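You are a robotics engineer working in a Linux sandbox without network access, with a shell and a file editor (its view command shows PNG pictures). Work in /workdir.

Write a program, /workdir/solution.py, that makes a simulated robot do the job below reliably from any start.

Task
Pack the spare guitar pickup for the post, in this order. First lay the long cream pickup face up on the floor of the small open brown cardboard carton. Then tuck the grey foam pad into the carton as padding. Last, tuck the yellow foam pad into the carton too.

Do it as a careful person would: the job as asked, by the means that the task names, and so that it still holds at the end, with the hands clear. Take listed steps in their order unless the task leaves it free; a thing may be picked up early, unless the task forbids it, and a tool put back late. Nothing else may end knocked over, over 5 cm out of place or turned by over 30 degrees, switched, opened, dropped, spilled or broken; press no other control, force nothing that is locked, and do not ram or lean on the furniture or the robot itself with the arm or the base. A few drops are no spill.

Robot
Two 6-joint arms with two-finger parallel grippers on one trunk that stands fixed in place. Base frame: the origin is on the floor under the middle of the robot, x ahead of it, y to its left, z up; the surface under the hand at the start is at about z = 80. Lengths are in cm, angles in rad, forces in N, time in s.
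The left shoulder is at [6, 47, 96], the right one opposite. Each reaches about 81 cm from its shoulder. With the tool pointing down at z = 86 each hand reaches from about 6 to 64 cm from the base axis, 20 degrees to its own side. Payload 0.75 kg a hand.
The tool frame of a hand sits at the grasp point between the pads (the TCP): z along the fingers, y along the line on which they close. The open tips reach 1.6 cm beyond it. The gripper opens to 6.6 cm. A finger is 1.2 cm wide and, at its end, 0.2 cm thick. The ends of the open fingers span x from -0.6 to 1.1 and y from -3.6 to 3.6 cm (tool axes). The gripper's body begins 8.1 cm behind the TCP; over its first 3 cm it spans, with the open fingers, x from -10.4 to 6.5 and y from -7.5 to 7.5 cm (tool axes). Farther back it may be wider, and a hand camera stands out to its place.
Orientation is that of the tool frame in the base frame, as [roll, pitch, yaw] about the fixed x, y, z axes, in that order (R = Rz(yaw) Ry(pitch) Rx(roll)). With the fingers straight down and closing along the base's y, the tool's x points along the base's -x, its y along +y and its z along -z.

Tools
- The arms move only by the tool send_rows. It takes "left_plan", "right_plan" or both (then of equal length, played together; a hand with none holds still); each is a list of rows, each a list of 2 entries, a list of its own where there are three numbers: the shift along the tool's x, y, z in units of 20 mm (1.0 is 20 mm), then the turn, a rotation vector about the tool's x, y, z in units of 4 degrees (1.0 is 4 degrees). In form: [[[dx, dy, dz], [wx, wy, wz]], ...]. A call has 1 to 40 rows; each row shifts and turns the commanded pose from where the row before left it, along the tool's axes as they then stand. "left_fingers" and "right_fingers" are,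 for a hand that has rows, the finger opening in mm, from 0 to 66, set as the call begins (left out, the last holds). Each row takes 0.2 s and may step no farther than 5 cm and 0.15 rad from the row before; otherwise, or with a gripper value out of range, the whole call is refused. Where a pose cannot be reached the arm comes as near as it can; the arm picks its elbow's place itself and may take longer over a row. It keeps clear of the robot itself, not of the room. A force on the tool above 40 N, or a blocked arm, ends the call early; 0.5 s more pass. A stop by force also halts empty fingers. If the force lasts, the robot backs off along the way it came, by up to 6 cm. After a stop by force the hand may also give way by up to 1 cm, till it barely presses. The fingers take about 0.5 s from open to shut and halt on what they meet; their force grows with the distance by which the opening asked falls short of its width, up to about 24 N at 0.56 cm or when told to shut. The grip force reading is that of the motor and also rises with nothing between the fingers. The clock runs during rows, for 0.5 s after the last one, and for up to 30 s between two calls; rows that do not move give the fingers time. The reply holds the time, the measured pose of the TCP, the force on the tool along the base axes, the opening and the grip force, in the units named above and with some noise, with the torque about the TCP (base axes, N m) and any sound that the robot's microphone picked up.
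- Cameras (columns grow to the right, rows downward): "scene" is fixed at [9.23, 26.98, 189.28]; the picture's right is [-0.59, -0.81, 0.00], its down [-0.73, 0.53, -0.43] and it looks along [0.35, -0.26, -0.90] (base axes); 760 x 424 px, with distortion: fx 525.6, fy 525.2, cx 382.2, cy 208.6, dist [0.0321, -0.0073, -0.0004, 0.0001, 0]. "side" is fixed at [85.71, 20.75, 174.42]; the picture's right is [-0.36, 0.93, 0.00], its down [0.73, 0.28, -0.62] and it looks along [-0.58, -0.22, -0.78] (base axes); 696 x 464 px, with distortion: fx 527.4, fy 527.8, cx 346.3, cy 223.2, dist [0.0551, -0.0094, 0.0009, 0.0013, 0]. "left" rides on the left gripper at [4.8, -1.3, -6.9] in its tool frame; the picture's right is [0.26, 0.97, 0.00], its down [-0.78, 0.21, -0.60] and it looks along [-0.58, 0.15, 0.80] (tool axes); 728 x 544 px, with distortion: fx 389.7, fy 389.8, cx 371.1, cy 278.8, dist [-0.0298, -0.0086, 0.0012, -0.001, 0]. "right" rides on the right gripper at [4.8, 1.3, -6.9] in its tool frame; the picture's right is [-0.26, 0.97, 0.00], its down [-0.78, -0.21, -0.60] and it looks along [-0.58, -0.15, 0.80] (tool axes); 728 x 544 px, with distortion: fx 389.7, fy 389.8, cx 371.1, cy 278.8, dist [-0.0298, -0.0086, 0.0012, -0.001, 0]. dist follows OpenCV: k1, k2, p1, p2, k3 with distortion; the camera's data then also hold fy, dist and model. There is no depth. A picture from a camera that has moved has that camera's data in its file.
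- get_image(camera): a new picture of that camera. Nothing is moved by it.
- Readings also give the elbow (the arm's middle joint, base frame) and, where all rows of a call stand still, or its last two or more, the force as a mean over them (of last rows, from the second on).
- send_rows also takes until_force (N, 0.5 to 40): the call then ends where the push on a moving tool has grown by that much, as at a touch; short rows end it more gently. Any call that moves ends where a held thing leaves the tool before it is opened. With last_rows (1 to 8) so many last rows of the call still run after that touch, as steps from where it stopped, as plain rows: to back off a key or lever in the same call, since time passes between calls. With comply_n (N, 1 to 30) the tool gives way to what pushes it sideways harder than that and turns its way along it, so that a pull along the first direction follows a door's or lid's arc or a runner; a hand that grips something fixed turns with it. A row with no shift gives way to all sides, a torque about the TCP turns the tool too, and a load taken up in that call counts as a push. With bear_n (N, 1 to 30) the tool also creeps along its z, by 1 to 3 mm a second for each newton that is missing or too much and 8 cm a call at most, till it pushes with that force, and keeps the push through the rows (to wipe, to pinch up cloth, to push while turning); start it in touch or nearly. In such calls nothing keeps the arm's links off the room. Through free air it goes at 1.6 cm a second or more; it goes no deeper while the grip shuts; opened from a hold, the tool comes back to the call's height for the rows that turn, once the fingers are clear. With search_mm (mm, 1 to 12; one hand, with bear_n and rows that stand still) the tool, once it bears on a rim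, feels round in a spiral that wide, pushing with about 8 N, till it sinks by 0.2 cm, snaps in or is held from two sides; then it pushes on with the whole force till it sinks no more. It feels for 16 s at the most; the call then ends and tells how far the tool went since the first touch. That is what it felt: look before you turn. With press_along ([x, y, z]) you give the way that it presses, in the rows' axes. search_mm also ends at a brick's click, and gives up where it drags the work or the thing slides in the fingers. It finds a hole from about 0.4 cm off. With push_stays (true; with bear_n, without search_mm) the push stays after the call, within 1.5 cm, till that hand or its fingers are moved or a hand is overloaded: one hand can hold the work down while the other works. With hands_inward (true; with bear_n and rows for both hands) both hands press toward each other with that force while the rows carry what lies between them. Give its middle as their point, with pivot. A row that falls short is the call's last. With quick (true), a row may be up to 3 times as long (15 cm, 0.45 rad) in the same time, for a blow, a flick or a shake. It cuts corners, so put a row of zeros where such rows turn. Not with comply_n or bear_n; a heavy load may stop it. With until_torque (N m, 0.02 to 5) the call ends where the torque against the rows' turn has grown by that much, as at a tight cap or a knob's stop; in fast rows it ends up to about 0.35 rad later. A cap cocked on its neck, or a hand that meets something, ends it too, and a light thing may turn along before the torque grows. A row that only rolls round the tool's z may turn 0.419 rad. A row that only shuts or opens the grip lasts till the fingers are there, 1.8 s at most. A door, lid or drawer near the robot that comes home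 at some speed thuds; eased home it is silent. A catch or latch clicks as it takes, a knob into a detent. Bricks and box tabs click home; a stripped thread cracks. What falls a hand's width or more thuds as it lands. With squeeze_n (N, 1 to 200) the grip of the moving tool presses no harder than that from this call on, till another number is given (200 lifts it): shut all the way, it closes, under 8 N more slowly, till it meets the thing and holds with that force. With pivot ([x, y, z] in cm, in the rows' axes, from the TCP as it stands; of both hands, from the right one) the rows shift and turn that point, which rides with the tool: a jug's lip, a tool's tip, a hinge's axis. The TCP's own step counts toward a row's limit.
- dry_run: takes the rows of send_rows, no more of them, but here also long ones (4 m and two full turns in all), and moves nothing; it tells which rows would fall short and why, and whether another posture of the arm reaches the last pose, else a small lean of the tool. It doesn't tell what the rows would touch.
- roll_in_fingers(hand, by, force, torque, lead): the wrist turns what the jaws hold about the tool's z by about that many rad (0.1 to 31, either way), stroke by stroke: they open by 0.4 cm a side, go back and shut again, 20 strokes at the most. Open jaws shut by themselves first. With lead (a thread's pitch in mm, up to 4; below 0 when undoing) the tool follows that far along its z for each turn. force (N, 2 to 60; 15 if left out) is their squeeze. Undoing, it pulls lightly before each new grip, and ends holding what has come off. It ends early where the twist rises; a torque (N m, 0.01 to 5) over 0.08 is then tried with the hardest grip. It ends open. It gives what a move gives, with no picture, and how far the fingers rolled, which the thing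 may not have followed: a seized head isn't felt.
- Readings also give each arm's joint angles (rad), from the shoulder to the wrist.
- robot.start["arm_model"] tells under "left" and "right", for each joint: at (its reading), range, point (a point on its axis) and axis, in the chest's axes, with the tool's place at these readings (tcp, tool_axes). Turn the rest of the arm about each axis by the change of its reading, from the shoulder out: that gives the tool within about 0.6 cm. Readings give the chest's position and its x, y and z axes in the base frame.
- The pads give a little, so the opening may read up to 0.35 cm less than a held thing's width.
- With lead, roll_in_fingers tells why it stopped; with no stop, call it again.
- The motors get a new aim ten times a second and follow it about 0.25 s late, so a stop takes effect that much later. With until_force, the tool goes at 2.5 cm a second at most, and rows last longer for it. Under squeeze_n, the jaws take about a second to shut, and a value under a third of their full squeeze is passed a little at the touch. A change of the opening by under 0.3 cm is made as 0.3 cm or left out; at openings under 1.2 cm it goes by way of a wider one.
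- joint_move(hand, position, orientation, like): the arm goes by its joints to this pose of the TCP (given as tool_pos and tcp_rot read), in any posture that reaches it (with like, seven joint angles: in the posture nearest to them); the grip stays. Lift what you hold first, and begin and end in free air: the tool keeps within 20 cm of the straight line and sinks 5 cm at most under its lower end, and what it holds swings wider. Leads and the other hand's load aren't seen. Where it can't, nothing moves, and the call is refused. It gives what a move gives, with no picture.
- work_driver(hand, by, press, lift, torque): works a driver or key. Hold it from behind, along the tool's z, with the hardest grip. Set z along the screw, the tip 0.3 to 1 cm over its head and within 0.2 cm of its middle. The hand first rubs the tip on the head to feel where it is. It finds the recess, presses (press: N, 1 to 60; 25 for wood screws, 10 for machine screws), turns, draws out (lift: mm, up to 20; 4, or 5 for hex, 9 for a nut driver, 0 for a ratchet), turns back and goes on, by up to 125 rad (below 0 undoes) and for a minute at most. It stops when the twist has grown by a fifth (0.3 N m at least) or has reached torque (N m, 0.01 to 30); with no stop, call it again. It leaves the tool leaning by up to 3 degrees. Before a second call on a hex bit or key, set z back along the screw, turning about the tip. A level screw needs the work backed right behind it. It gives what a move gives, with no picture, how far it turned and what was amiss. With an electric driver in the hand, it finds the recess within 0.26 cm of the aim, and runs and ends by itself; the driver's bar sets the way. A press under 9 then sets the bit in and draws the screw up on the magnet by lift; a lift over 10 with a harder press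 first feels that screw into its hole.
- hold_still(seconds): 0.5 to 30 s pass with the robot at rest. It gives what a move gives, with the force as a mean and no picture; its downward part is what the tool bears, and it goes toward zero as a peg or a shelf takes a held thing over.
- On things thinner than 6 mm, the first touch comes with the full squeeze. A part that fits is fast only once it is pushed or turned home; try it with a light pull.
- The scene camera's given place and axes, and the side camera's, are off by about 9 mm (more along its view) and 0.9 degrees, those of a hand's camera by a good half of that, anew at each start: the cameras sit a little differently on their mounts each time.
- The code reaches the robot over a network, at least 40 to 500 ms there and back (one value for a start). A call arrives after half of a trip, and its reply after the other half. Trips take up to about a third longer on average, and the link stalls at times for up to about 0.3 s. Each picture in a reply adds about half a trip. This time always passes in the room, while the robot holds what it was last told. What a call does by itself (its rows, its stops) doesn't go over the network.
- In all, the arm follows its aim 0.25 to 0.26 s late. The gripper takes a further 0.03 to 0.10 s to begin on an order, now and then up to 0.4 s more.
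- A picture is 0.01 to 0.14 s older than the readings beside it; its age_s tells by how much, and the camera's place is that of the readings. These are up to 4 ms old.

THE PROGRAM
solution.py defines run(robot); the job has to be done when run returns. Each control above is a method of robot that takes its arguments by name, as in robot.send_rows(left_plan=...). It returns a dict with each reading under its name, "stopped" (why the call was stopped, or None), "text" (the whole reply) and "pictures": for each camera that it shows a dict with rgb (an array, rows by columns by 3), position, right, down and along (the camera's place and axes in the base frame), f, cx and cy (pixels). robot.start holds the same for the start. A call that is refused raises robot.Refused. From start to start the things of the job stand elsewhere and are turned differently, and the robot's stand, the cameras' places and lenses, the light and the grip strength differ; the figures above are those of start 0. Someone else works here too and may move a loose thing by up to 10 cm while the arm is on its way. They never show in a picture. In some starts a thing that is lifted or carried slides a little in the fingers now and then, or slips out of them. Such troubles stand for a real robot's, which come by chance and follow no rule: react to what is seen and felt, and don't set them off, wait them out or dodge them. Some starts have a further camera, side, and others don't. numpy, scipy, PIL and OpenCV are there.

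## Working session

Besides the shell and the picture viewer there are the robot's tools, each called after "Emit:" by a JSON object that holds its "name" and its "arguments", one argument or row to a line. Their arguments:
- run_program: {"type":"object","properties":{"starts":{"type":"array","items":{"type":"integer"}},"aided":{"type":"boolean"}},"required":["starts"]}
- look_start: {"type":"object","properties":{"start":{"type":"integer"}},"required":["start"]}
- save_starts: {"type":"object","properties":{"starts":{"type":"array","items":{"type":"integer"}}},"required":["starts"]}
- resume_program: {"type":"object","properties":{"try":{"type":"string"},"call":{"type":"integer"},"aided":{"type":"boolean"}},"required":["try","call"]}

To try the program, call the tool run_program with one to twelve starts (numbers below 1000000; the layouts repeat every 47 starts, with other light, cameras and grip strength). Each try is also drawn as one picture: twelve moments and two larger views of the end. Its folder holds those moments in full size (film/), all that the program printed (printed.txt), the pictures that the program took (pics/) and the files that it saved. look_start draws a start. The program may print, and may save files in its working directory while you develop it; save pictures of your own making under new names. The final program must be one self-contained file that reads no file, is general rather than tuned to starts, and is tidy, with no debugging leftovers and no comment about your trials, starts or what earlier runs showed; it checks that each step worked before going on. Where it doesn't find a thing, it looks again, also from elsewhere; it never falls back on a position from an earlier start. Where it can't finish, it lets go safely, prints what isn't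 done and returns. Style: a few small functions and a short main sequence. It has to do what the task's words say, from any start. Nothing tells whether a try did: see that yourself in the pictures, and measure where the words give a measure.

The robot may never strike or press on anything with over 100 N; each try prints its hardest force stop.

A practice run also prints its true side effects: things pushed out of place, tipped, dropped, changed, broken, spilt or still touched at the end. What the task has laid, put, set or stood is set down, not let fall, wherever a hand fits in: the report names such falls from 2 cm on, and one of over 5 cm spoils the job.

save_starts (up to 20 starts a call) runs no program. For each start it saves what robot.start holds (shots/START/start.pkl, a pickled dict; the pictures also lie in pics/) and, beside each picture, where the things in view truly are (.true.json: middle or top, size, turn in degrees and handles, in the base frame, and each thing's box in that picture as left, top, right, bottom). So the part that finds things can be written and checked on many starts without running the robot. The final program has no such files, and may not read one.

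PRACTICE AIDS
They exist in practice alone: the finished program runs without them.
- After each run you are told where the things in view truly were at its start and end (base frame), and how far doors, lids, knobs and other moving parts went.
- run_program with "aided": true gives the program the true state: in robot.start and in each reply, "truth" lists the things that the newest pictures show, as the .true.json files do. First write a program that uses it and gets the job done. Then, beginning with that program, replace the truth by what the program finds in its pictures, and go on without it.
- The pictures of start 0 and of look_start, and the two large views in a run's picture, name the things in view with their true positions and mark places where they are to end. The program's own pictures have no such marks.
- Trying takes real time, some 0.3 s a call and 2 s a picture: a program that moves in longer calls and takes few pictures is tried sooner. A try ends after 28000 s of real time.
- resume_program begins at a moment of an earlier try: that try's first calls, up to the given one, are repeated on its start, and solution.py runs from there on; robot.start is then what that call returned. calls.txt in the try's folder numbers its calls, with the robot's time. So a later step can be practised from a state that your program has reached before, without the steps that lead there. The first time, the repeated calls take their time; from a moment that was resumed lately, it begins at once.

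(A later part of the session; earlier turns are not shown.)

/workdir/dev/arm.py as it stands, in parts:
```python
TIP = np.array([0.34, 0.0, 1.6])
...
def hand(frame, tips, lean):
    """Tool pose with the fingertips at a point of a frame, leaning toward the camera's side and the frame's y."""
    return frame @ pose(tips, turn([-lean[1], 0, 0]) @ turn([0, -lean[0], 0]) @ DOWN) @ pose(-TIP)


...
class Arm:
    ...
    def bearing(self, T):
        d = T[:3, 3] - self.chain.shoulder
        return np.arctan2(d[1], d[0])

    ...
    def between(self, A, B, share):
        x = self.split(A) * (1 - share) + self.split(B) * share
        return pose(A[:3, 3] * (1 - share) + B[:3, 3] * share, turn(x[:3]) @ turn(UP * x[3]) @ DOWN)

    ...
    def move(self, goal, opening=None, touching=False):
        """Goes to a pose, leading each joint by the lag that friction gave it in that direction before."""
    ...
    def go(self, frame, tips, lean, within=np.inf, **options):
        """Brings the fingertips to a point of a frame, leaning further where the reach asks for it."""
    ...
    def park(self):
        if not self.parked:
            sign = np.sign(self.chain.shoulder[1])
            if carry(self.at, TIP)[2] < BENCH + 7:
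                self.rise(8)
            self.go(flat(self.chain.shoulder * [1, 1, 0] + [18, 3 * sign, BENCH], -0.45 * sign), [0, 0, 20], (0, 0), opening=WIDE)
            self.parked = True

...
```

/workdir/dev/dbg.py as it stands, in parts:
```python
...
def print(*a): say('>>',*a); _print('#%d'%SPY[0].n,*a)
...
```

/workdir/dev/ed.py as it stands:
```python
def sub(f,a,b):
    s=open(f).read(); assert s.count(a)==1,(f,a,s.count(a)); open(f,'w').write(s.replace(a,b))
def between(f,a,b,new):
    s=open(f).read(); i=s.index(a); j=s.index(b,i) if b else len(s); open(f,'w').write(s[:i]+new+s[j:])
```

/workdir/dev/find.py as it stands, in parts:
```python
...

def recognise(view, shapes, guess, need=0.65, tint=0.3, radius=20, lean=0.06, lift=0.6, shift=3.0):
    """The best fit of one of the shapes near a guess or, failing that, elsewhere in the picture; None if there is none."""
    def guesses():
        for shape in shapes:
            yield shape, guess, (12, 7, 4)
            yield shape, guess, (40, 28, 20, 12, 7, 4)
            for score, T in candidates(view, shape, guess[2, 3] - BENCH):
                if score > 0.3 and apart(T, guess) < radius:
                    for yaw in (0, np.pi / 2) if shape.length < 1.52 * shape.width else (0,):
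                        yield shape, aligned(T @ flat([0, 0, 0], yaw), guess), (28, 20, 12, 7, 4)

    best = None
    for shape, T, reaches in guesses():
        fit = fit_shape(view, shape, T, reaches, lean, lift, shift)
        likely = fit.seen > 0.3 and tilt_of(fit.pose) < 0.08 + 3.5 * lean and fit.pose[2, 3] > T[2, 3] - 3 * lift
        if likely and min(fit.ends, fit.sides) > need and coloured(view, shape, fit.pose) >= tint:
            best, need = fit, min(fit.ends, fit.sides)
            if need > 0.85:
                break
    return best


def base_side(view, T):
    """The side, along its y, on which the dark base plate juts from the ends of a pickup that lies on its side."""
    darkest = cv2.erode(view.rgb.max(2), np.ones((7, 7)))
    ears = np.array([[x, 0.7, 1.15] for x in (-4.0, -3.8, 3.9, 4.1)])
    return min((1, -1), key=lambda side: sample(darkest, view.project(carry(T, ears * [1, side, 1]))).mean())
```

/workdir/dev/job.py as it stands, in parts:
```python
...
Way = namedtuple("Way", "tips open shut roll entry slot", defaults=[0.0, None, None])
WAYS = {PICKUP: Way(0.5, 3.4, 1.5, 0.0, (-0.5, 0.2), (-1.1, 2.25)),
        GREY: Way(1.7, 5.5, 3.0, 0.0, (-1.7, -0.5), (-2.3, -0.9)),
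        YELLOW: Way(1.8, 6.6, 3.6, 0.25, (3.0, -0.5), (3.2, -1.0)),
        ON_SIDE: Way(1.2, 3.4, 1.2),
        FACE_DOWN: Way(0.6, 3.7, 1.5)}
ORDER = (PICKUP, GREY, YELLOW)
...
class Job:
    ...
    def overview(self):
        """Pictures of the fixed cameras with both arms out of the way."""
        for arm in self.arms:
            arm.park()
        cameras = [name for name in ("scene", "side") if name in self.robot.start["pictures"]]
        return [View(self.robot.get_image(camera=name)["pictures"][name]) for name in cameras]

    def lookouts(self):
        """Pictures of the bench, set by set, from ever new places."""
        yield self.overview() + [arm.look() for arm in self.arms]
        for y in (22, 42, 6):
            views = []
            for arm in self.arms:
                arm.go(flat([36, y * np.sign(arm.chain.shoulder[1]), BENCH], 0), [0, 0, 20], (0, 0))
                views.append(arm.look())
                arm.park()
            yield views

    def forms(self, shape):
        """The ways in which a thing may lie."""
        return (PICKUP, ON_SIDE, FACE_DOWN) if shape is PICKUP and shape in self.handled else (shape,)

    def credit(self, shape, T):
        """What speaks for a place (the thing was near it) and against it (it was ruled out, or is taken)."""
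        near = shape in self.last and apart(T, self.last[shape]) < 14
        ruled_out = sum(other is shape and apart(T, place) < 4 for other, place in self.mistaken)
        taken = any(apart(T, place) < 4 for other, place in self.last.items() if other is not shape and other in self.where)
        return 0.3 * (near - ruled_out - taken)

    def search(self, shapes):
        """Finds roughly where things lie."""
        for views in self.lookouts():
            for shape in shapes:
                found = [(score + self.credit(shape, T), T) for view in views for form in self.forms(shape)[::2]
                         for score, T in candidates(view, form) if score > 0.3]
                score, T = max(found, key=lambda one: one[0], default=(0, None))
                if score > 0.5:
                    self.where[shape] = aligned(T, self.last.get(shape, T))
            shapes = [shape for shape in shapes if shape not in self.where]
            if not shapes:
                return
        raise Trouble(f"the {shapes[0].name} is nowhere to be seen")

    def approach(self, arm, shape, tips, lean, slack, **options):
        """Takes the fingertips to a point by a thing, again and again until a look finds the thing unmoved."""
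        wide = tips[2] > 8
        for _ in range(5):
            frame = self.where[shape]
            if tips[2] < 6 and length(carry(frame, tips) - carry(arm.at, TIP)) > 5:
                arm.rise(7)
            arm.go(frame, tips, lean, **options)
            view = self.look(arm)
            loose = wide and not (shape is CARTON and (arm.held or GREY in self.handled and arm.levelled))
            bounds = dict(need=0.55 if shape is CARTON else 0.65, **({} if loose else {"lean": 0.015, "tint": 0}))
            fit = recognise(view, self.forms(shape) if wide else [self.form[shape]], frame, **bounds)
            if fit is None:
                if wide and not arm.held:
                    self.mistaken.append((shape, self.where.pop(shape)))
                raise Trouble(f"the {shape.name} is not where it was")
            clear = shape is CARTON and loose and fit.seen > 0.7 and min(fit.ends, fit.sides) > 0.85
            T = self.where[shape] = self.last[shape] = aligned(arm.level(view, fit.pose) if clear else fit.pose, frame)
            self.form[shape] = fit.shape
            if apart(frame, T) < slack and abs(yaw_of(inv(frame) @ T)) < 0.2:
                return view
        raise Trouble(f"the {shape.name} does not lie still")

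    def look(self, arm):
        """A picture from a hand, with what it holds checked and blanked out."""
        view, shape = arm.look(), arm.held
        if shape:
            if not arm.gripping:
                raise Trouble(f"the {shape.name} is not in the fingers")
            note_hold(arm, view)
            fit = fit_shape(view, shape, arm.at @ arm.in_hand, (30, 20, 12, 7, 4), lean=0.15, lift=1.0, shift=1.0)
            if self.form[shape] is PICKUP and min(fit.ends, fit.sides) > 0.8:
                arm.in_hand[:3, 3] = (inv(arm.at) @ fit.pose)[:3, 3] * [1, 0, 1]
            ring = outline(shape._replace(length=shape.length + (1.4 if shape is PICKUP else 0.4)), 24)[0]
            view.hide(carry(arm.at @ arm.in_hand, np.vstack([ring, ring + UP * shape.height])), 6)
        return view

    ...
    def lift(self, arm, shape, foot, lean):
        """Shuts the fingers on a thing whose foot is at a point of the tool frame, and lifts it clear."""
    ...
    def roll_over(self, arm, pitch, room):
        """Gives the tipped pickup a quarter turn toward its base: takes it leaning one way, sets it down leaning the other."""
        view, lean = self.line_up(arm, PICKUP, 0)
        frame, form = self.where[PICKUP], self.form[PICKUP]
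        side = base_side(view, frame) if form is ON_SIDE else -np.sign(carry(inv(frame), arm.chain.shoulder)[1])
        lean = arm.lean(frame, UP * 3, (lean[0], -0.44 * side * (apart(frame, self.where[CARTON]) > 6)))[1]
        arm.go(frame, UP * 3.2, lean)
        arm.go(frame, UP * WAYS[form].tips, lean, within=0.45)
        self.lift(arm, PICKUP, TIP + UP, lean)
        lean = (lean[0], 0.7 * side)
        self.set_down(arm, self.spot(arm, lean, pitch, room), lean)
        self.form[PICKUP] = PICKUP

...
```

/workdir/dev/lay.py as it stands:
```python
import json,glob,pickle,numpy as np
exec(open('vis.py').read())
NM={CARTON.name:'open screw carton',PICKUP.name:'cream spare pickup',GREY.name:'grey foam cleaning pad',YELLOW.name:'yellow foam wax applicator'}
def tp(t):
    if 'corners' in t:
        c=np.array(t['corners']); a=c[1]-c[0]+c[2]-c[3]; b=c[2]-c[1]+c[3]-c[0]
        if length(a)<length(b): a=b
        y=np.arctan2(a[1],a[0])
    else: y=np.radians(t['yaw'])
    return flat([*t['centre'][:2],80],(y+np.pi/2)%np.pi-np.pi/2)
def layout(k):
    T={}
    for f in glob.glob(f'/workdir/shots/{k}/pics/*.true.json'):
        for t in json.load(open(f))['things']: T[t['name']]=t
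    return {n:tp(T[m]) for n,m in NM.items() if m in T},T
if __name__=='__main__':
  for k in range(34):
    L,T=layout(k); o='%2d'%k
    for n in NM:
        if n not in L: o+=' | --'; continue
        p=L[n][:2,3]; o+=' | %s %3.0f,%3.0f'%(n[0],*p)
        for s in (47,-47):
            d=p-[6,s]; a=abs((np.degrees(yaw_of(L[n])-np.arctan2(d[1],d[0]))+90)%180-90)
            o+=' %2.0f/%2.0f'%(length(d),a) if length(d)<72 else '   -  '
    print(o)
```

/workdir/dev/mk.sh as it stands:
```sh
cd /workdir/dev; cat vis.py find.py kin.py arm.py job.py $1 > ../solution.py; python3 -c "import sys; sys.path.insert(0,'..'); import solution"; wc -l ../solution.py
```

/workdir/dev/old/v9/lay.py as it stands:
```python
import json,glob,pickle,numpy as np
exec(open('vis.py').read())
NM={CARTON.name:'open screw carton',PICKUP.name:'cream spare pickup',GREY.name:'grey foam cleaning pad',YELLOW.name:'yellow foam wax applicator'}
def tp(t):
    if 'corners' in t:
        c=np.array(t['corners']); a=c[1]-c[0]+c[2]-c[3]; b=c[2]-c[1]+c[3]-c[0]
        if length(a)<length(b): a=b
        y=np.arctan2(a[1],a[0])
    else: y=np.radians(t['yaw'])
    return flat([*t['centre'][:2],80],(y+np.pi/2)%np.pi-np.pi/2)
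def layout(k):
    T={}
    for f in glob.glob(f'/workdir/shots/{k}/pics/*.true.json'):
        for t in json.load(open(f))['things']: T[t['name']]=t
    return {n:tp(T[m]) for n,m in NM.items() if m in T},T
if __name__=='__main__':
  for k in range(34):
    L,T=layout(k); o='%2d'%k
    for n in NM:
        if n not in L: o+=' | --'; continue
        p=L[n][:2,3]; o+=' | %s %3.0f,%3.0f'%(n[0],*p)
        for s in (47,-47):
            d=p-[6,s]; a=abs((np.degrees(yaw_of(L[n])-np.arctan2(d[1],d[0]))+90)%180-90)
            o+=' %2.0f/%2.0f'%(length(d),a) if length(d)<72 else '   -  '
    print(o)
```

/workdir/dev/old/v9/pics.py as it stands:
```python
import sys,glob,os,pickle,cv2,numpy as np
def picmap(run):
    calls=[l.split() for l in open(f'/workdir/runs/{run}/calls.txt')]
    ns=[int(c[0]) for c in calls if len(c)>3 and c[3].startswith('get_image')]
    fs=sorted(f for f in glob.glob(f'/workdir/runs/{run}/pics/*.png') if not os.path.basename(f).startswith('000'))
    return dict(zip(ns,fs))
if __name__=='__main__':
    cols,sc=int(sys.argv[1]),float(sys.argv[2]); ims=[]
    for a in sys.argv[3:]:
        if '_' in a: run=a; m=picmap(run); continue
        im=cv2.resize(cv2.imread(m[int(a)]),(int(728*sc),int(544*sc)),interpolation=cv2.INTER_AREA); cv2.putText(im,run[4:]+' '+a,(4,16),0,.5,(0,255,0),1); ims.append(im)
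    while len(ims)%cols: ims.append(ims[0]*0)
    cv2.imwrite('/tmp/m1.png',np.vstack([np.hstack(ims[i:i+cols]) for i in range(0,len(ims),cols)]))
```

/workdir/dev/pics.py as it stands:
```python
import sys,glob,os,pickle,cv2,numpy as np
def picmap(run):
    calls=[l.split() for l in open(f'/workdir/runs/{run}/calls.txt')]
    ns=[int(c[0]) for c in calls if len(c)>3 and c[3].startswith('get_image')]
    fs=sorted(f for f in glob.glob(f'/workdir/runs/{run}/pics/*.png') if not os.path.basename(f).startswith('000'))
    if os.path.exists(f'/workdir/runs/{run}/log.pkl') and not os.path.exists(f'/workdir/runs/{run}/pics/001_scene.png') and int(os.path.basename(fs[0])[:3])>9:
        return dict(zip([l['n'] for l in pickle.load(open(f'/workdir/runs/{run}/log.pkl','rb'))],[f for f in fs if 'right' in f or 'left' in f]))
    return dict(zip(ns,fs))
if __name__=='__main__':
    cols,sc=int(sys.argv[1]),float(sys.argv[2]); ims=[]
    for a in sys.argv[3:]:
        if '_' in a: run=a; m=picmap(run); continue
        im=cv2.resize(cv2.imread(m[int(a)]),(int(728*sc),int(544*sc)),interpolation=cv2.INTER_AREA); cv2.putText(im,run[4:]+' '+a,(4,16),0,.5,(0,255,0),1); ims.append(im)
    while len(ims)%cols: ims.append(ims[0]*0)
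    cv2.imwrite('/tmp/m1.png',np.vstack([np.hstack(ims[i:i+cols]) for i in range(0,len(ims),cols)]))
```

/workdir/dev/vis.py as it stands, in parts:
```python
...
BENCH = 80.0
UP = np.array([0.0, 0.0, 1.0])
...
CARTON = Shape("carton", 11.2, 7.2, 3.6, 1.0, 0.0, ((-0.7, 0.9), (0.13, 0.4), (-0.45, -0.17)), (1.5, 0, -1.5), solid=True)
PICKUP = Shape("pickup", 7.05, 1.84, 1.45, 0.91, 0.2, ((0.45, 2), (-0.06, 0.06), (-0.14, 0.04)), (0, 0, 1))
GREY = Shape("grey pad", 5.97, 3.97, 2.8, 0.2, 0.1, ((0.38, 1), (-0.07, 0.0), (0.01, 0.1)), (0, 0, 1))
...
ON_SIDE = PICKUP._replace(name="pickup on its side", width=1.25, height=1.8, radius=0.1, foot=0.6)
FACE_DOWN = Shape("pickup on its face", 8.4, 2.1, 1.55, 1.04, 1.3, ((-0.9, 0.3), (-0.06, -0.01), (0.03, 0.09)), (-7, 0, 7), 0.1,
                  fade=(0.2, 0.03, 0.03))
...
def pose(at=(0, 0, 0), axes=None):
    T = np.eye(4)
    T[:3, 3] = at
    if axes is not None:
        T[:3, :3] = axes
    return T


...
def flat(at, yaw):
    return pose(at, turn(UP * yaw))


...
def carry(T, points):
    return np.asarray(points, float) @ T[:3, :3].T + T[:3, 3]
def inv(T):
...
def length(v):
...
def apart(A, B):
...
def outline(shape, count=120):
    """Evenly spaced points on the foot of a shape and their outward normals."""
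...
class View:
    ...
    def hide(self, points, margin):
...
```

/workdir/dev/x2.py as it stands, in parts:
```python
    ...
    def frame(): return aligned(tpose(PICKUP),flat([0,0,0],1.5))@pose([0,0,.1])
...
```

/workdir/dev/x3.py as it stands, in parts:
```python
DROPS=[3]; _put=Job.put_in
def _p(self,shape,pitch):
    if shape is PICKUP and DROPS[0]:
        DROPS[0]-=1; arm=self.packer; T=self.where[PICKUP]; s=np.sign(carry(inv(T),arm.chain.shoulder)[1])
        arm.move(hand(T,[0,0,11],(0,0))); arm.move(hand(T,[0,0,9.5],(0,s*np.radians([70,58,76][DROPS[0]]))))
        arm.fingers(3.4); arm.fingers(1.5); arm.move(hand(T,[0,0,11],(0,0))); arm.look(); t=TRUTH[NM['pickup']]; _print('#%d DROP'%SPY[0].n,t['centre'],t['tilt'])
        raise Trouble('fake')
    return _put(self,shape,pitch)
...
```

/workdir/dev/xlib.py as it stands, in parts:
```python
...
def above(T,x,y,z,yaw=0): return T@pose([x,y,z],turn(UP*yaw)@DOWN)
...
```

```bash
cd /workdir/dev; python3 - <<'E'
from lay import *
np.set_printoptions(precision=1,suppress=True)
P={n:[] for n in NM}; tall={}
for k in range(34):
    L,T=layout(k)
    for n in L: P[n].append(L[n][:2,3])
    for name,t in T.items():
        if name in NM.values() or 'centre' not in t: continue
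        top=t.get('top_z') or t.get('foot_top_z',[0,0])[1]
        d=min(length(np.array(t['centre'][:2])-L[n][:2,3]) for n in L)
        tall.setdefault(name,[]).append((top-80,d,t['centre'][0],abs(t['centre'][1])))
for n in P: p=np.array(P[n]); print(n,p.min(0),p.max(0))
for n,v in sorted(tall.items(),key=lambda kv:-np.max(np.array(kv[1])[:,0])):
    v=np.array(v)
    if v[:,0].max()>3.5: print(n[:34].ljust(34),len(v),'top %.1f'%v[:,0].max(),'mindist %.0f'%v[:,1].min(),'x %.0f..%.0f'%(v[:,2].min(),v[:,2].max()),'|y| %.0f..%.0f'%(v[:,3].min(),v[:,3].max()))
E
```

```text
carton [ 40.2 -30.9] [54.8 19.7]
pickup [ 25.5 -38.8] [40.9 13.1]
grey pad [ 29.4 -10. ] [54.  38.9]
yellow pad [ 28.1 -46.2] [53.  -4.5]
rubber stamp                       14 top 7.8 mindist 9 x 55..60 |y| 31..56
cork-faced neck rest               5 top 3.6 mindist 48 x 65..70 |y| 40..45
```

```bash
cd /workdir/dev; mkdir -p old/v10; cp vis.py find.py kin.py arm.py job.py dbg.py old/v10/; python3 - <<'E'
from ed import *
between('job.py','    def lookouts(self):','    def forms(self','''    def lookout(self, place):
        """A picture of the bench around a place, from high above."""
        arm = self.arms[int(place[1] < 0)]
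        arm.go(flat([*place, BENCH], arm.bearing(pose([*place, 0]))), [-7, 0, 20], (0, 0))
        view = arm.look()
        arm.park()
        return view

    def lookouts(self, shapes):
        """Pictures of the bench, set by set, from ever new places."""
        yield self.overview() + [self.lookout(self.last[shape][:2, 3]) for shape in shapes if shape in self.last]
        for y in (20, 40, 4):
            yield [self.lookout((40, y)), self.lookout((40, -y))]

''')
between('job.py','    def credit(self','    def search(self','''    def credit(self, shape, T):
        """What speaks for a place (the thing was near it) and against it (it was far off, ruled out or taken)."""
        near = min(1, (20 - apart(T, self.last[shape])) / 8) if shape in self.last else 0
        ruled_out = sum(other is shape and apart(T, place) < 4 for other, place in self.mistaken)
        taken = any(apart(T, place) < 4 for other, place in self.where.items() if other is not shape and other in self.last)
        return 0.3 * (near - ruled_out - taken)

''')
sub('job.py','for views in self.lookouts():','for views in self.lookouts(shapes):')
sub('job.py','''            loose = wide and not (shape is CARTON and (arm.held or GREY in self.handled and arm.levelled))
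''','''            if shape is PICKUP and shape in self.handled and GREY in self.where:
                cover(view, GREY, self.where[GREY], 1.0)
            steady = not wide or shape is CARTON and (arm.held or GREY in self.handled and arm.levelled)
            loose = not steady or self.form[shape] is not shape
''')
sub('job.py','''            ring = outline(shape._replace(length=shape.length + (1.4 if shape is PICKUP else 0.4)), 24)[0]
            view.hide(carry(arm.at @ arm.in_hand, np.vstack([ring, ring + UP * shape.height])), 6)
''','''            cover(view, shape, arm.at @ arm.in_hand, 1.4 if shape is PICKUP else 0.4)
''')
sub('find.py','''def recognise(''','''def cover(view, shape, T, longer):
    """Blanks a thing out of a picture."""
    ring = outline(shape._replace(length=shape.length + longer), 24)[0]
    view.hide(carry(T, np.vstack([ring, ring + UP * shape.height])), 6)


def recognise(''')
sub('job.py','''        ON_SIDE: Way(1.2, 3.4, 1.2),
        FACE_DOWN: Way(0.6, 3.7, 1.5)}''','''        ON_SIDE: Way(0.9, 3.2, 1.2),
        FACE_DOWN: Way(0.7, 3.4, 1.5)}''')
sub('job.py','''        frame, form = self.where[PICKUP], self.form[PICKUP]
        side = base_side(view, frame) if form is ON_SIDE else -np.sign(carry(inv(frame), arm.chain.shoulder)[1])
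''','''        frame, form = self.where[PICKUP], self.form[PICKUP]
        side = base_side(view, frame) if form is ON_SIDE else -np.sign(carry(inv(frame), arm.chain.shoulder)[1])
        frame[2, 3] = np.clip(frame[2, 3], BENCH, BENCH + 0.3)
''')
sub('job.py','''        arm.go(frame, UP * WAYS[form].tips, lean, within=0.45)
        self.lift(arm, PICKUP, TIP + UP, lean)''','''        arm.go(frame, UP * WAYS[form].tips, lean, touching=True)
        self.lift(arm, PICKUP, TIP + UP * WAYS[form].tips, lean)''')
sub('x3.py','arm.move(hand(T,[0,0,9.5],(0,s*np.radians([70,58,76][DROPS[0]]))))','arm.move(hand(T,[0,0,[8.5,7.5,8.5][DROPS[0]]],(0,s*np.radians([62,50,56][DROPS[0]]))))')
E
sh mk.sh "dbg.py x3.py"
```

```text
1063 ../solution.py
```

Emit:
{"name": "run_program", "arguments": {
  "starts": [12,4,7,13],
  "aided": true
}}

```text
start 12: the program ran to its end; ended at 325 s after 228 calls; force stops 0; side effects: none; picture: runs/015_start12/film.png
truly, at the start (base frame, cm): cream spare pickup middle [29.4, -23.4, 80.7], turned 0.0 degrees; screw box top [40.9, -11.6, 80.4], turned 70.0 degrees; grey foam cleaning pad middle [35.4, 4.3, 81.4]; open screw carton middle [40.9, -11.6, 81.8], turned 70.0 degrees; yellow foam wax applicator middle [32.5, -33.7, 81.4]; nine volt battery middle [31.5, -7.1, 80.8], turned -90.0 degrees; rubber stamp middle [55.0, -46.0, 83.9], turned -90.0 degrees; ink pad lid middle [53.5, -56.5, 81.4], turned to -0.0 degrees (shut 0.0, open 115.0); black ink pad middle [53.7, -56.5, 80.6], turned -90.0 degrees; white index card middle [58.0, -14.0, 80.0], turned -90.0 degrees; maple finish sample middle [62.0, -28.0, 80.6], turned -86.0 degrees; red test probe middle [64.5, 10.0, 80.6], turned -90.0 degrees
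truly, at the end (base frame, cm): cream spare pickup middle [37.2, -9.5, 81.1], turned 65.0 degrees; screw box top [39.7, -9.4, 80.4], turned 66.0 degrees; grey foam cleaning pad middle [35.4, 4.3, 81.4]; open screw carton middle [39.7, -9.4, 81.8], turned 66.0 degrees; yellow foam wax applicator middle [32.5, -33.7, 81.4]; ink pad lid middle [53.5, -56.5, 81.4], turned to -0.0 degrees (shut 0.0, open 115.0); rubber stamp middle [55.0, -46.0, 83.9], turned -90.0 degrees; black ink pad middle [53.7, -56.5, 80.6], turned -90.0 degrees; first tuning peg middle [59.8, 38.5, 83.3], turned to 0.0 degrees (shut 0.0, open 360.0); second tuning peg middle [59.8, 35.1, 83.3], turned to 0.0 degrees (shut 0.0, open 360.0); third tuning peg middle [59.8, 31.7, 83.3], turned to 0.0 degrees (shut 0.0, open 360.0)
truly, parts that move: ink pad lid turns from 0 (shut) to 115 (open) degrees: -0 at the start, -0 to -0 on the way, -0 at the end; first tuning peg turns from 0 (shut) to 360 (open) degrees: 0 at the start, 0 to 0 on the way, 0 at the end; second tuning peg turns from 0 (shut) to 360 (open) degrees: 0 at the start, 0 to 0 on the way, 0 at the end; third tuning peg turns from 0 (shut) to 360 (open) degrees: 0 at the start, 0 to 0 on the way, 0 at the end; control plate tone knob turns from 0 (shut) to 300 (open) degrees: 0 at the start, 0 to 0 on the way, 0 at the end; control plate volume knob turns from 0 (shut) to 300 (open) degrees: 0 at the start, 0 to 0 on the way, 0 at the end; first string post turns from 0 (shut) to 360 (open) degrees: 0 at the start, 0 to 0 on the way, 0 at the end; second string post turns from 0 (shut) to 360 (open) degrees: 0 at the start, 0 to 0 on the way, 0 at the end
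#23 DROP [27.5, -24.5, 81.0] 96
#23 Trying again: fake
#52 ROLL side 96 -> 0 [39.4, -23.8, 80.7]
#70 DROP [41.2, -23.2, 80.7] 180
#70 Trying again: fake
#99 ROLL face 180 -> 97 [41.2, -24.5, 81.0]
#118 Trying again: the right arm stopped: stopped in row 6 (right hand): the held thing left the tool; the commanded pose is now the measured one
#145 ROLL side 97 -> 0 [40.9, -24.3, 80.7]
#163 DROP [40.9, -24.4, 81.0] 96
#163 Trying again: fake
#192 ROLL side 96 -> 0 [34.0, -22.0, 80.7]
end t325 right TRUTH carton [39.7 -9.4] 66 z81.8 | pick [-1.11  2.24] z81.1 yaw-1 top81.9 0

start 4: the program ran to its end; ended at 323 s after 217 calls; force stops 0; side effects: none; picture: runs/015_start4/film.png
truly, at the start (base frame, cm): cream spare pickup middle [30.5, -1.5, 80.7], turned -141.0 degrees; screw box top [47.9, 15.5, 80.4], turned -65.0 degrees; grey foam cleaning pad middle [30.4, 26.8, 81.4]; open screw carton middle [47.9, 15.5, 81.8], turned -65.0 degrees; yellow foam wax applicator middle [46.7, -13.9, 81.4]; nine volt battery middle [31.5, 15.9, 80.8], turned -90.0 degrees; white index card middle [58.0, -14.0, 80.0], turned -90.0 degrees; maple finish sample middle [62.0, -28.0, 80.6], turned -86.0 degrees; red test probe middle [64.5, 10.0, 80.6], turned -90.0 degrees; third tuning peg middle [59.8, 31.7, 83.3], turned to 0.0 degrees (shut 0.0, open 360.0); third string post middle [62.9, 31.7, 85.7], turned to 0.0 degrees (shut 0.0, open 360.0)
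truly, at the end (base frame, cm): cream spare pickup middle [45.2, 15.4, 81.1], turned -65.0 degrees; screw box top [47.7, 15.5, 80.4], turned -65.0 degrees; grey foam cleaning pad middle [30.4, 26.8, 81.4]; open screw carton middle [47.7, 15.5, 81.8], turned -65.0 degrees; yellow foam wax applicator middle [46.7, -13.9, 81.4]; ink pad lid middle [53.5, -56.5, 81.4], turned to -0.0 degrees (shut 0.0, open 115.0); rubber stamp middle [55.0, -46.0, 83.9], turned -90.0 degrees; black ink pad middle [53.7, -56.5, 80.6], turned -90.0 degrees; nine volt battery middle [31.5, 15.9, 80.8], turned -90.0 degrees; first tuning peg middle [59.8, 38.5, 83.3], turned to 0.0 degrees (shut 0.0, open 360.0); second tuning peg middle [59.8, 35.1, 83.3], turned to 0.0 degrees (shut 0.0, open 360.0); third tuning peg middle [59.8, 31.7, 83.3], turned to 0.0 degrees (shut 0.0, open 360.0); second string post middle [62.9, 35.1, 85.7], turned to 0.0 degrees (shut 0.0, open 360.0)
truly, parts that move: third tuning peg turns from 0 (shut) to 360 (open) degrees: 0 at the start, 0 to 0 on the way, 0 at the end; third string post turns from 0 (shut) to 360 (open) degrees: 0 at the start, 0 to 0 on the way, 0 at the end; first tuning peg turns from 0 (shut) to 360 (open) degrees: 0 at the start, 0 to 0 on the way, 0 at the end; second tuning peg turns from 0 (shut) to 360 (open) degrees: 0 at the start, 0 to 0 on the way, 0 at the end; first string post turns from 0 (shut) to 360 (open) degrees: 0 at the start, 0 to 0 on the way, 0 at the end; second string post turns from 0 (shut) to 360 (open) degrees: 0 at the start, 0 to 0 on the way, 0 at the end; ink pad lid turns from 0 (shut) to 115 (open) degrees: -0 at the start, -0 to -0 on the way, -0 at the end; sixth string post turns from 0 (shut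) to 360 (open) degrees: -0 at the start, -0 to -0 on the way, -0 at the end
#29 DROP [35.7, -5.1, 80.7] 0
#29 Trying again: fake
#52 DROP [37.6, -6.2, 81.0] 97
#52 Trying again: fake
#75 Trying again: the pickup is not in the fingers
#93 Trying again: the pickup is not in the fingers
#111 Trying again: the pickup is not in the fingers
#129 Trying again: the pickup is not in the fingers
#155 ROLL side 97 -> 0 [29.7, 0.1, 80.7]
#176 DROP [24.6, -1.0, 80.7] 0
#176 Trying again: fake
end t323 left TRUTH carton [47.7 15.5] -65 z81.8 | pick [-0.97  2.31] z81.1 yaw-0 top81.9 0

start 7: the program ran to its end; ended at 457 s after 252 calls; force stops 0; side effects: spare pickup tipped; picture: runs/015_start7/film.png
truly, at the start (base frame, cm): cream spare pickup middle [37.8, -1.3, 80.7], turned 101.0 degrees; screw box top [47.1, -1.0, 80.4], turned 55.0 degrees; grey foam cleaning pad middle [38.6, 30.8, 81.4]; open screw carton middle [47.1, -1.0, 81.8], turned 55.0 degrees; yellow foam wax applicator middle [42.4, -14.1, 81.4]; nine volt battery middle [35.4, 11.8, 80.8], turned -90.0 degrees; white index card middle [58.0, -14.0, 80.0], turned -90.0 degrees; maple finish sample middle [62.0, -28.0, 80.6], turned -86.0 degrees; red test probe middle [64.5, 10.0, 80.6], turned -90.0 degrees
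truly, at the end (base frame, cm): cream spare pickup middle [41.3, -5.5, 80.7], turned 130.0 degrees; screw box top [50.1, -0.5, 80.4], turned 64.0 degrees; grey foam cleaning pad middle [38.6, 30.8, 81.4]; open screw carton middle [50.1, -0.5, 81.8], turned 64.0 degrees; yellow foam wax applicator middle [42.4, -14.1, 81.4]; ink pad lid middle [53.5, -56.5, 81.4], turned to -0.0 degrees (shut 0.0, open 115.0); rubber stamp middle [55.0, -46.0, 83.9], turned -90.0 degrees; black ink pad middle [53.7, -56.5, 80.6], turned -90.0 degrees; first tuning peg middle [59.9, 38.5, 83.3], turned to 0.0 degrees (shut 0.0, open 360.0); second tuning peg middle [59.9, 35.1, 83.3], turned to 0.0 degrees (shut 0.0, open 360.0); first string post middle [62.9, 38.5, 85.7], turned to 0.0 degrees (shut 0.0, open 360.0); third tuning peg middle [59.8, 31.7, 83.3], turned to 0.0 degrees (shut 0.0, open 360.0); second string post middle [62.9, 35.1, 85.7], turned to 0.0 degrees (shut 0.0, open 360.0); nine volt battery middle [35.4, 11.8, 80.8], turned -90.0 degrees
truly, parts that move: first tuning peg turns from 0 (shut) to 360 (open) degrees: 0 at the start, 0 to 0 on the way, 0 at the end; second tuning peg turns from 0 (shut) to 360 (open) degrees: 0 at the start, 0 to 0 on the way, 0 at the end; first string post turns from 0 (shut) to 360 (open) degrees: 0 at the start, 0 to 0 on the way, 0 at the end; third tuning peg turns from 0 (shut) to 360 (open) degrees: 0 at the start, 0 to 0 on the way, 0 at the end; second string post turns from 0 (shut) to 360 (open) degrees: 0 at the start, 0 to 0 on the way, 0 at the end; ink pad lid turns from 0 (shut) to 115 (open) degrees: -0 at the start, -0 to -0 on the way, -0 at the end; control plate tone knob turns from 0 (shut) to 300 (open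) degrees: 0 at the start, 0 to 0 on the way, 0 at the end; third string post turns from 0 (shut) to 360 (open) degrees: 0 at the start, 0 to 0 on the way, 0 at the end
#23 DROP [41.9, -2.8, 80.7] 180
#23 Trying again: fake
#46 Trying again: the pickup is not in the fingers
#63 Trying again: the pickup is not in the fingers
#80 Trying again: the pickup is not in the fingers
#97 Trying again: the pickup is not in the fingers
#114 Trying again: the pickup is not in the fingers
#131 Trying again: the pickup is not in the fingers
#148 Trying again: the pickup is not in the fingers
#165 Trying again: the pickup is not in the fingers
#182 Trying again: the pickup is not in the fingers
#199 Trying again: the pickup is not in the fingers
#216 Trying again: the pickup is not in the fingers
#233 Trying again: the pickup is not in the fingers
#250 Trying again: the pickup is not in the fingers
#250 Not done, still to go into the carton: pickup, grey pad, yellow pad
end t457 right TRUTH carton [50.1 -0.5] 64 z81.8

start 13: the program ran to its end; ended at 282 s after 182 calls; force stops 0; side effects: none; picture: runs/015_start13/film.png
truly, at the start (base frame, cm): cream spare pickup middle [35.5, -29.2, 80.7], turned 130.0 degrees; screw box top [45.7, -1.3, 80.4], turned 65.0 degrees; grey foam cleaning pad middle [47.9, 16.4, 81.4]; open screw carton middle [45.7, -1.3, 81.8], turned 65.0 degrees; yellow foam wax applicator middle [38.9, -20.2, 81.4]; nine volt battery middle [31.5, -0.8, 80.8], turned -90.0 degrees; third tuning peg middle [59.8, 26.7, 83.3], turned to 0.0 degrees (shut 0.0, open 360.0); third string post middle [62.9, 26.7, 85.7], turned to 0.0 degrees (shut 0.0, open 360.0); second tuning peg middle [59.8, 30.1, 83.3], turned to 0.0 degrees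 (shut 0.0, open 360.0); black test probe middle [64.5, 13.0, 80.6], turned -90.0 degrees; red test probe middle [64.5, 5.0, 80.6], turned -90.0 degrees; white index card middle [58.0, -19.0, 80.0], turned -90.0 degrees; second string post middle [62.9, 30.1, 85.7], turned to 0.0 degrees (shut 0.0, open 360.0); first tuning peg middle [59.8, 33.5, 83.3], turned to 0.0 degrees (shut 0.0, open 360.0); sixth string post middle [67.1, 26.7, 85.7], turned to -0.0 degrees (shut 0.0, open 360.0); first string post middle [62.9, 33.5, 85.7], turned to 0.0 degrees (shut 0.0, open 360.0)
truly, at the end (base frame, cm): cream spare pickup middle [43.1, -1.2, 81.1], turned 66.0 degrees; screw box top [45.5, -1.3, 80.4], turned 66.0 degrees; grey foam cleaning pad middle [47.9, 16.4, 81.4]; open screw carton middle [45.5, -1.3, 81.8], turned 66.0 degrees; yellow foam wax applicator middle [40.4, -17.3, 81.4]; rubber stamp middle [55.0, -51.0, 83.9], turned -90.0 degrees; ink pad lid middle [53.5, -61.5, 81.4], turned to -0.0 degrees (shut 0.0, open 115.0); black ink pad middle [53.7, -61.5, 80.6], turned -90.0 degrees; first tuning peg middle [59.8, 33.5, 83.3], turned to 0.0 degrees (shut 0.0, open 360.0); second tuning peg middle [59.8, 30.1, 83.3], turned to 0.0 degrees (shut 0.0, open 360.0)
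truly, parts that move: third tuning peg turns from 0 (shut) to 360 (open) degrees: 0 at the start, 0 to 0 on the way, 0 at the end; third string post turns from 0 (shut) to 360 (open) degrees: 0 at the start, 0 to 0 on the way, 0 at the end; second tuning peg turns from 0 (shut) to 360 (open) degrees: 0 at the start, 0 to 0 on the way, 0 at the end; second string post turns from 0 (shut) to 360 (open) degrees: 0 at the start, 0 to 0 on the way, 0 at the end; first tuning peg turns from 0 (shut) to 360 (open) degrees: 0 at the start, 0 to 0 on the way, 0 at the end; sixth string post turns from 0 (shut) to 360 (open) degrees: -0 at the start, -0 to -0 on the way, -0 at the end; first string post turns from 0 (shut) to 360 (open) degrees: 0 at the start, 0 to 0 on the way, 0 at the end; ink pad lid turns from 0 (shut) to 115 (open) degrees: -0 at the start, -0 to -0 on the way, -0 at the end
#23 DROP [41.4, -22.9, 80.7] 0
#23 Trying again: fake
#28 Trying again: the pickup is not where it was
#54 DROP [41.8, -25.1, 80.7] 0
#54 Trying again: fake
#77 DROP [52.1, -26.7, 80.7] 180
#77 Trying again: fake
#82 Trying again: the pickup is not where it was
#114 ROLL face 180 -> 96 [46.8, -27.9, 81.0]
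#138 ROLL side 96 -> 0 [37.8, -27.9, 80.7]
end t282 right TRUTH carton [45.5 -1.3] 66 z81.8 | pick [-0.88  2.23] z81.1 yaw-0 top81.9 0
```

```bash
cd /workdir; grep -E "^#(5[6-9]|6[0-9]|7[0-5]|14[0-9]) " runs/015_start4/log.txt | cut -c1-190; echo; grep -E "^#(3[5-9]|4[0-6]) " runs/015_start7/log.txt | cut -c1-190;  cd dev; python3 pics.py 3 0.55 015_start4 69 73 75 015_start7 40 44 46
```

```text
#56 t78    l to [35.34 -0.42 91.  ] err [-0.12  0.47 -1.46] rot 3.2 tilt 0 F [-16.  26.  -4.] o 6.55 0.0
#57 t78    fit rec pickup on its side [37.42 -6.17 79.68] yaw -52 tilt 1.7 e0.67 s0.99 seen0.71 col0.87
#58 t82    l to [35.89 -4.2  90.68] err [-0.08 -0.26  0.55] rot 1.1 tilt 10 F [ 13. -20.  -1.] o 6.55 0.1
#59 t82    fit rec pickup on its side [36.98 -5.45 80.38] yaw -52 tilt 3.1 e1.00 s1.00 seen1.00 col0.76
#60 t87    l to [ 24.    49.99 100.  ] err [-0.1  -0.26  2.02] rot 2.1 tilt 0 F [ 4. -1. -8.] o 6.55 0.0
#62 t92    r to [38.51 -7.42 91.38] err [ 0.28 -0.29  0.42] rot 1.0 tilt 0 F [-13. -17.  -5.] o 6.59 0.0
#63 t92    fit rec pickup on its side [37.44 -7.66 80.69] yaw 126 tilt 8.3 e1.00 s1.00 seen1.00 col0.54
#64 t94    r to [38.89 -9.69 91.69] err [ 0.13  0.09 -0.35] rot 0.4 tilt 0 F [15. 17. -0.] o 6.59 0.0
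#65 t94    fit rec pickup on its side [37.37 -7.59 80.55] yaw 125 tilt 4.8 e1.00 s1.00 seen1.00 col0.75
#65 t94 == roll_over right  
#66 t97    r to [37.37 -7.59 87.55] err [-0.1  -0.07  0.22] rot 0.4 tilt 0 F [3. 2. 6.] o 6.59 0.1
#67 t97    fit rec pickup on its side [37.66 -7.57 80.54] yaw 124 tilt 9.4 e1.00 s1.00 seen1.00 col0.89
#68 t98    r to [37.66 -7.57 84.84] err [-0.06 -0.   -0.11] rot 0.4 tilt 0 F [2. 4. 6.] o 3.19 0.0
#69 t98    fit rec pickup on its side [37.83 -7.57 80.47] yaw 124 tilt 8.4 e0.94 s0.99 seen1.00 col0.94
#70 t100    r to [37.83 -7.57 83.5 ] err [0.   0.03 0.41] rot 0.6 tilt 26 F [10. 14. -5.] o 3.19 0.1
#71 t102    r to [37.83 -7.57 81.2 ] err [-0.03 -0.09  0.12] rot 0.3 tilt 26 F [-1. -3.  4.] o 3.19 0.0
#73 t104    hold pickup [-0.53 -0.14 -0.26] [-4.  6. -1.] e0.78 s0.96 col0.57 in_hand [0.34 0.   2.5 ] true [-0.99 -0.54  2.1 ] 96
#74 t106    r to [37.75 -7.69 86.  ] err [ 0.05 -0.01  0.57] rot 0.3 tilt 26 F [ 4.  5. -6.] o 1.2 0.0
#75 t106 >> Trying again: the pickup is not in the fingers
#75 t106 == recover
#140 t217    r to [37.06 -8.52 84.87] err [-0.    0.   -0.09] rot 0.4 tilt 0 F [2. 3. 6.] o 3.19 0.1
#141 t217    fit rec pickup on its side [37.29 -8.43 80.46] yaw 124 tilt 8.6 e0.94 s0.99 seen1.00 col0.95
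#142 t219    r to [37.29 -8.43 83.5 ] err [-0.01  0.02  0.09] rot 0.6 tilt 26 F [10. 13. -6.] o 3.19 0.1
#143 t221    r to [37.29 -8.43 81.2 ] err [ 0.11  0.07 -0.11] rot 0.4 tilt 26 F [0. 1. 6.] o 3.19 0.0
#145 t222    hold pickup [-0.46  0.2  -0.12] [-6.  3. -0.] e0.83 s0.95 col0.60 in_hand [0.34 0.   2.5 ] true [-0.89 -0.02  1.72] 98
#146 t225    r to [37.43 -8.36 86.  ] err [ 0.04 -0.04 -0.2 ] rot 0.7 tilt 26 F [ 1. -0. -9.] o 1.54 17.8
#147 t225    hold pickup [-0.32  0.16 -0.44] [-5. -0.  0.] e0.72 s0.84 col0.63 in_hand [0.34 0.   2.5 ] true [-0.69 -0.19  1.79] 103
#147 t225 == spot right   
#147 t225    spot [29.5 -0.5] 81.95062557003132
#147 t225 == set_down right  
#148 t229    r to [30.07 -0.58 86.19] err [ 0.18 -0.02 -0.57] rot 0.6 tilt 40 F [-21. -23.  -1.] o 1.54 17.6
#149 t230    r to [30.07 -0.58 81.89] err [0.1  0.06 0.29] rot 0.4 tilt 40 F [4. 3. 8.] o 1.52 16.8

#35 t65    r to [43.32 -5.43 91.28] err [ 0.45  0.12 -0.  ] rot 0.4 tilt 2 F [-23. -25.  -6.] o 6.6 0.1
#36 t65    fit rec pickup on its face [42.38 -3.21 80.28] yaw 115 tilt 0.9 e1.00 s0.90 seen1.00 col1.00
#36 t65 == roll_over right  
#37 t68    r to [42.38 -3.21 87.28] err [ 0.21  0.05 -0.26] rot 0.6 tilt 2 F [4. 4. 7.] o 6.6 0.1
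#38 t68    fit rec pickup on its face [42.24 -3.31 80.21] yaw 115 tilt 0.7 e1.00 s0.92 seen0.90 col1.00
#39 t70    r to [42.24 -3.31 84.51] err [-0.14 -0.03 -0.25] rot 0.6 tilt 0 F [-14. -18.  -0.] o 3.38 0.1
#40 t70    fit rec pickup on its face [42.17 -3.4  80.21] yaw 115 tilt 0.4 e1.00 s0.85 seen0.95 col0.99
#41 t73    r to [42.17 -3.4  83.41] err [0.2  0.2  0.58] rot 0.4 tilt 26 F [12. 19. -4.] o 3.38 0.0
#42 t75    r to [42.17 -3.4  80.91] err [0.06 0.07 0.5 ] rot 0.3 tilt 26 F [2. 1. 6.] o 3.38 0.1
#44 t77    hold pickup [-0.49 -0.09  0.98] [ 3. -1. -8.] e0.18 s0.40 col0.05 in_hand [0.34 0.   2.3 ] true [-0.23 -0.14  2.15] 180
#45 t80    r to [42.2  -3.37 86.  ] err [0.27 0.24 0.82] rot 0.8 tilt 26 F [ 3.  1. -8.] o 1.5 0.0
#46 t80 >> Trying again: the pickup is not in the fingers
#46 t80 == recover
```

View /tmp/m1.png

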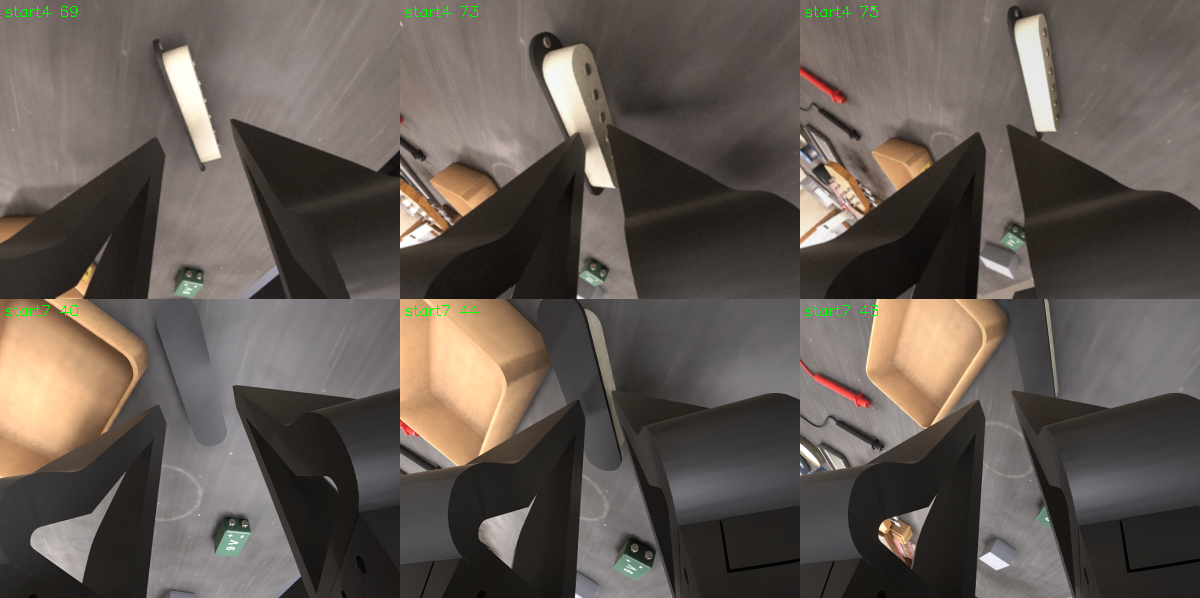

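```bash
cd /workdir/dev; python3 - <<'E'
from ed import *
sub('job.py','''        frame[2, 3] = np.clip(frame[2, 3], BENCH, BENCH + 0.3)
''','''        frame[2, 3] = BENCH
''')
sub('job.py','''        arm.go(frame, UP * 3.2, lean)
        arm.go(frame, UP * WAYS[form].tips, lean, touching=True)
        self.lift(arm, PICKUP, TIP + UP * WAYS[form].tips, lean)''','''        for height in (3.6, 2.2, WAYS[form].tips):
            arm.go(frame, UP * height, lean, touching=height < 1)
        self.lift(arm, PICKUP, TIP + 0.9 * UP, lean)''')
sub('job.py','''        ON_SIDE: Way(0.9, 3.2, 1.2),
        FACE_DOWN: Way(0.7, 3.4, 1.5)}''','''        ON_SIDE: Way(0.7, 3.2, 1.2),
        FACE_DOWN: Way(0.65, 3.4, 1.5)}''')
E
sh mk.sh "dbg.py x3.py"
```

```text
1063 ../solution.py
```

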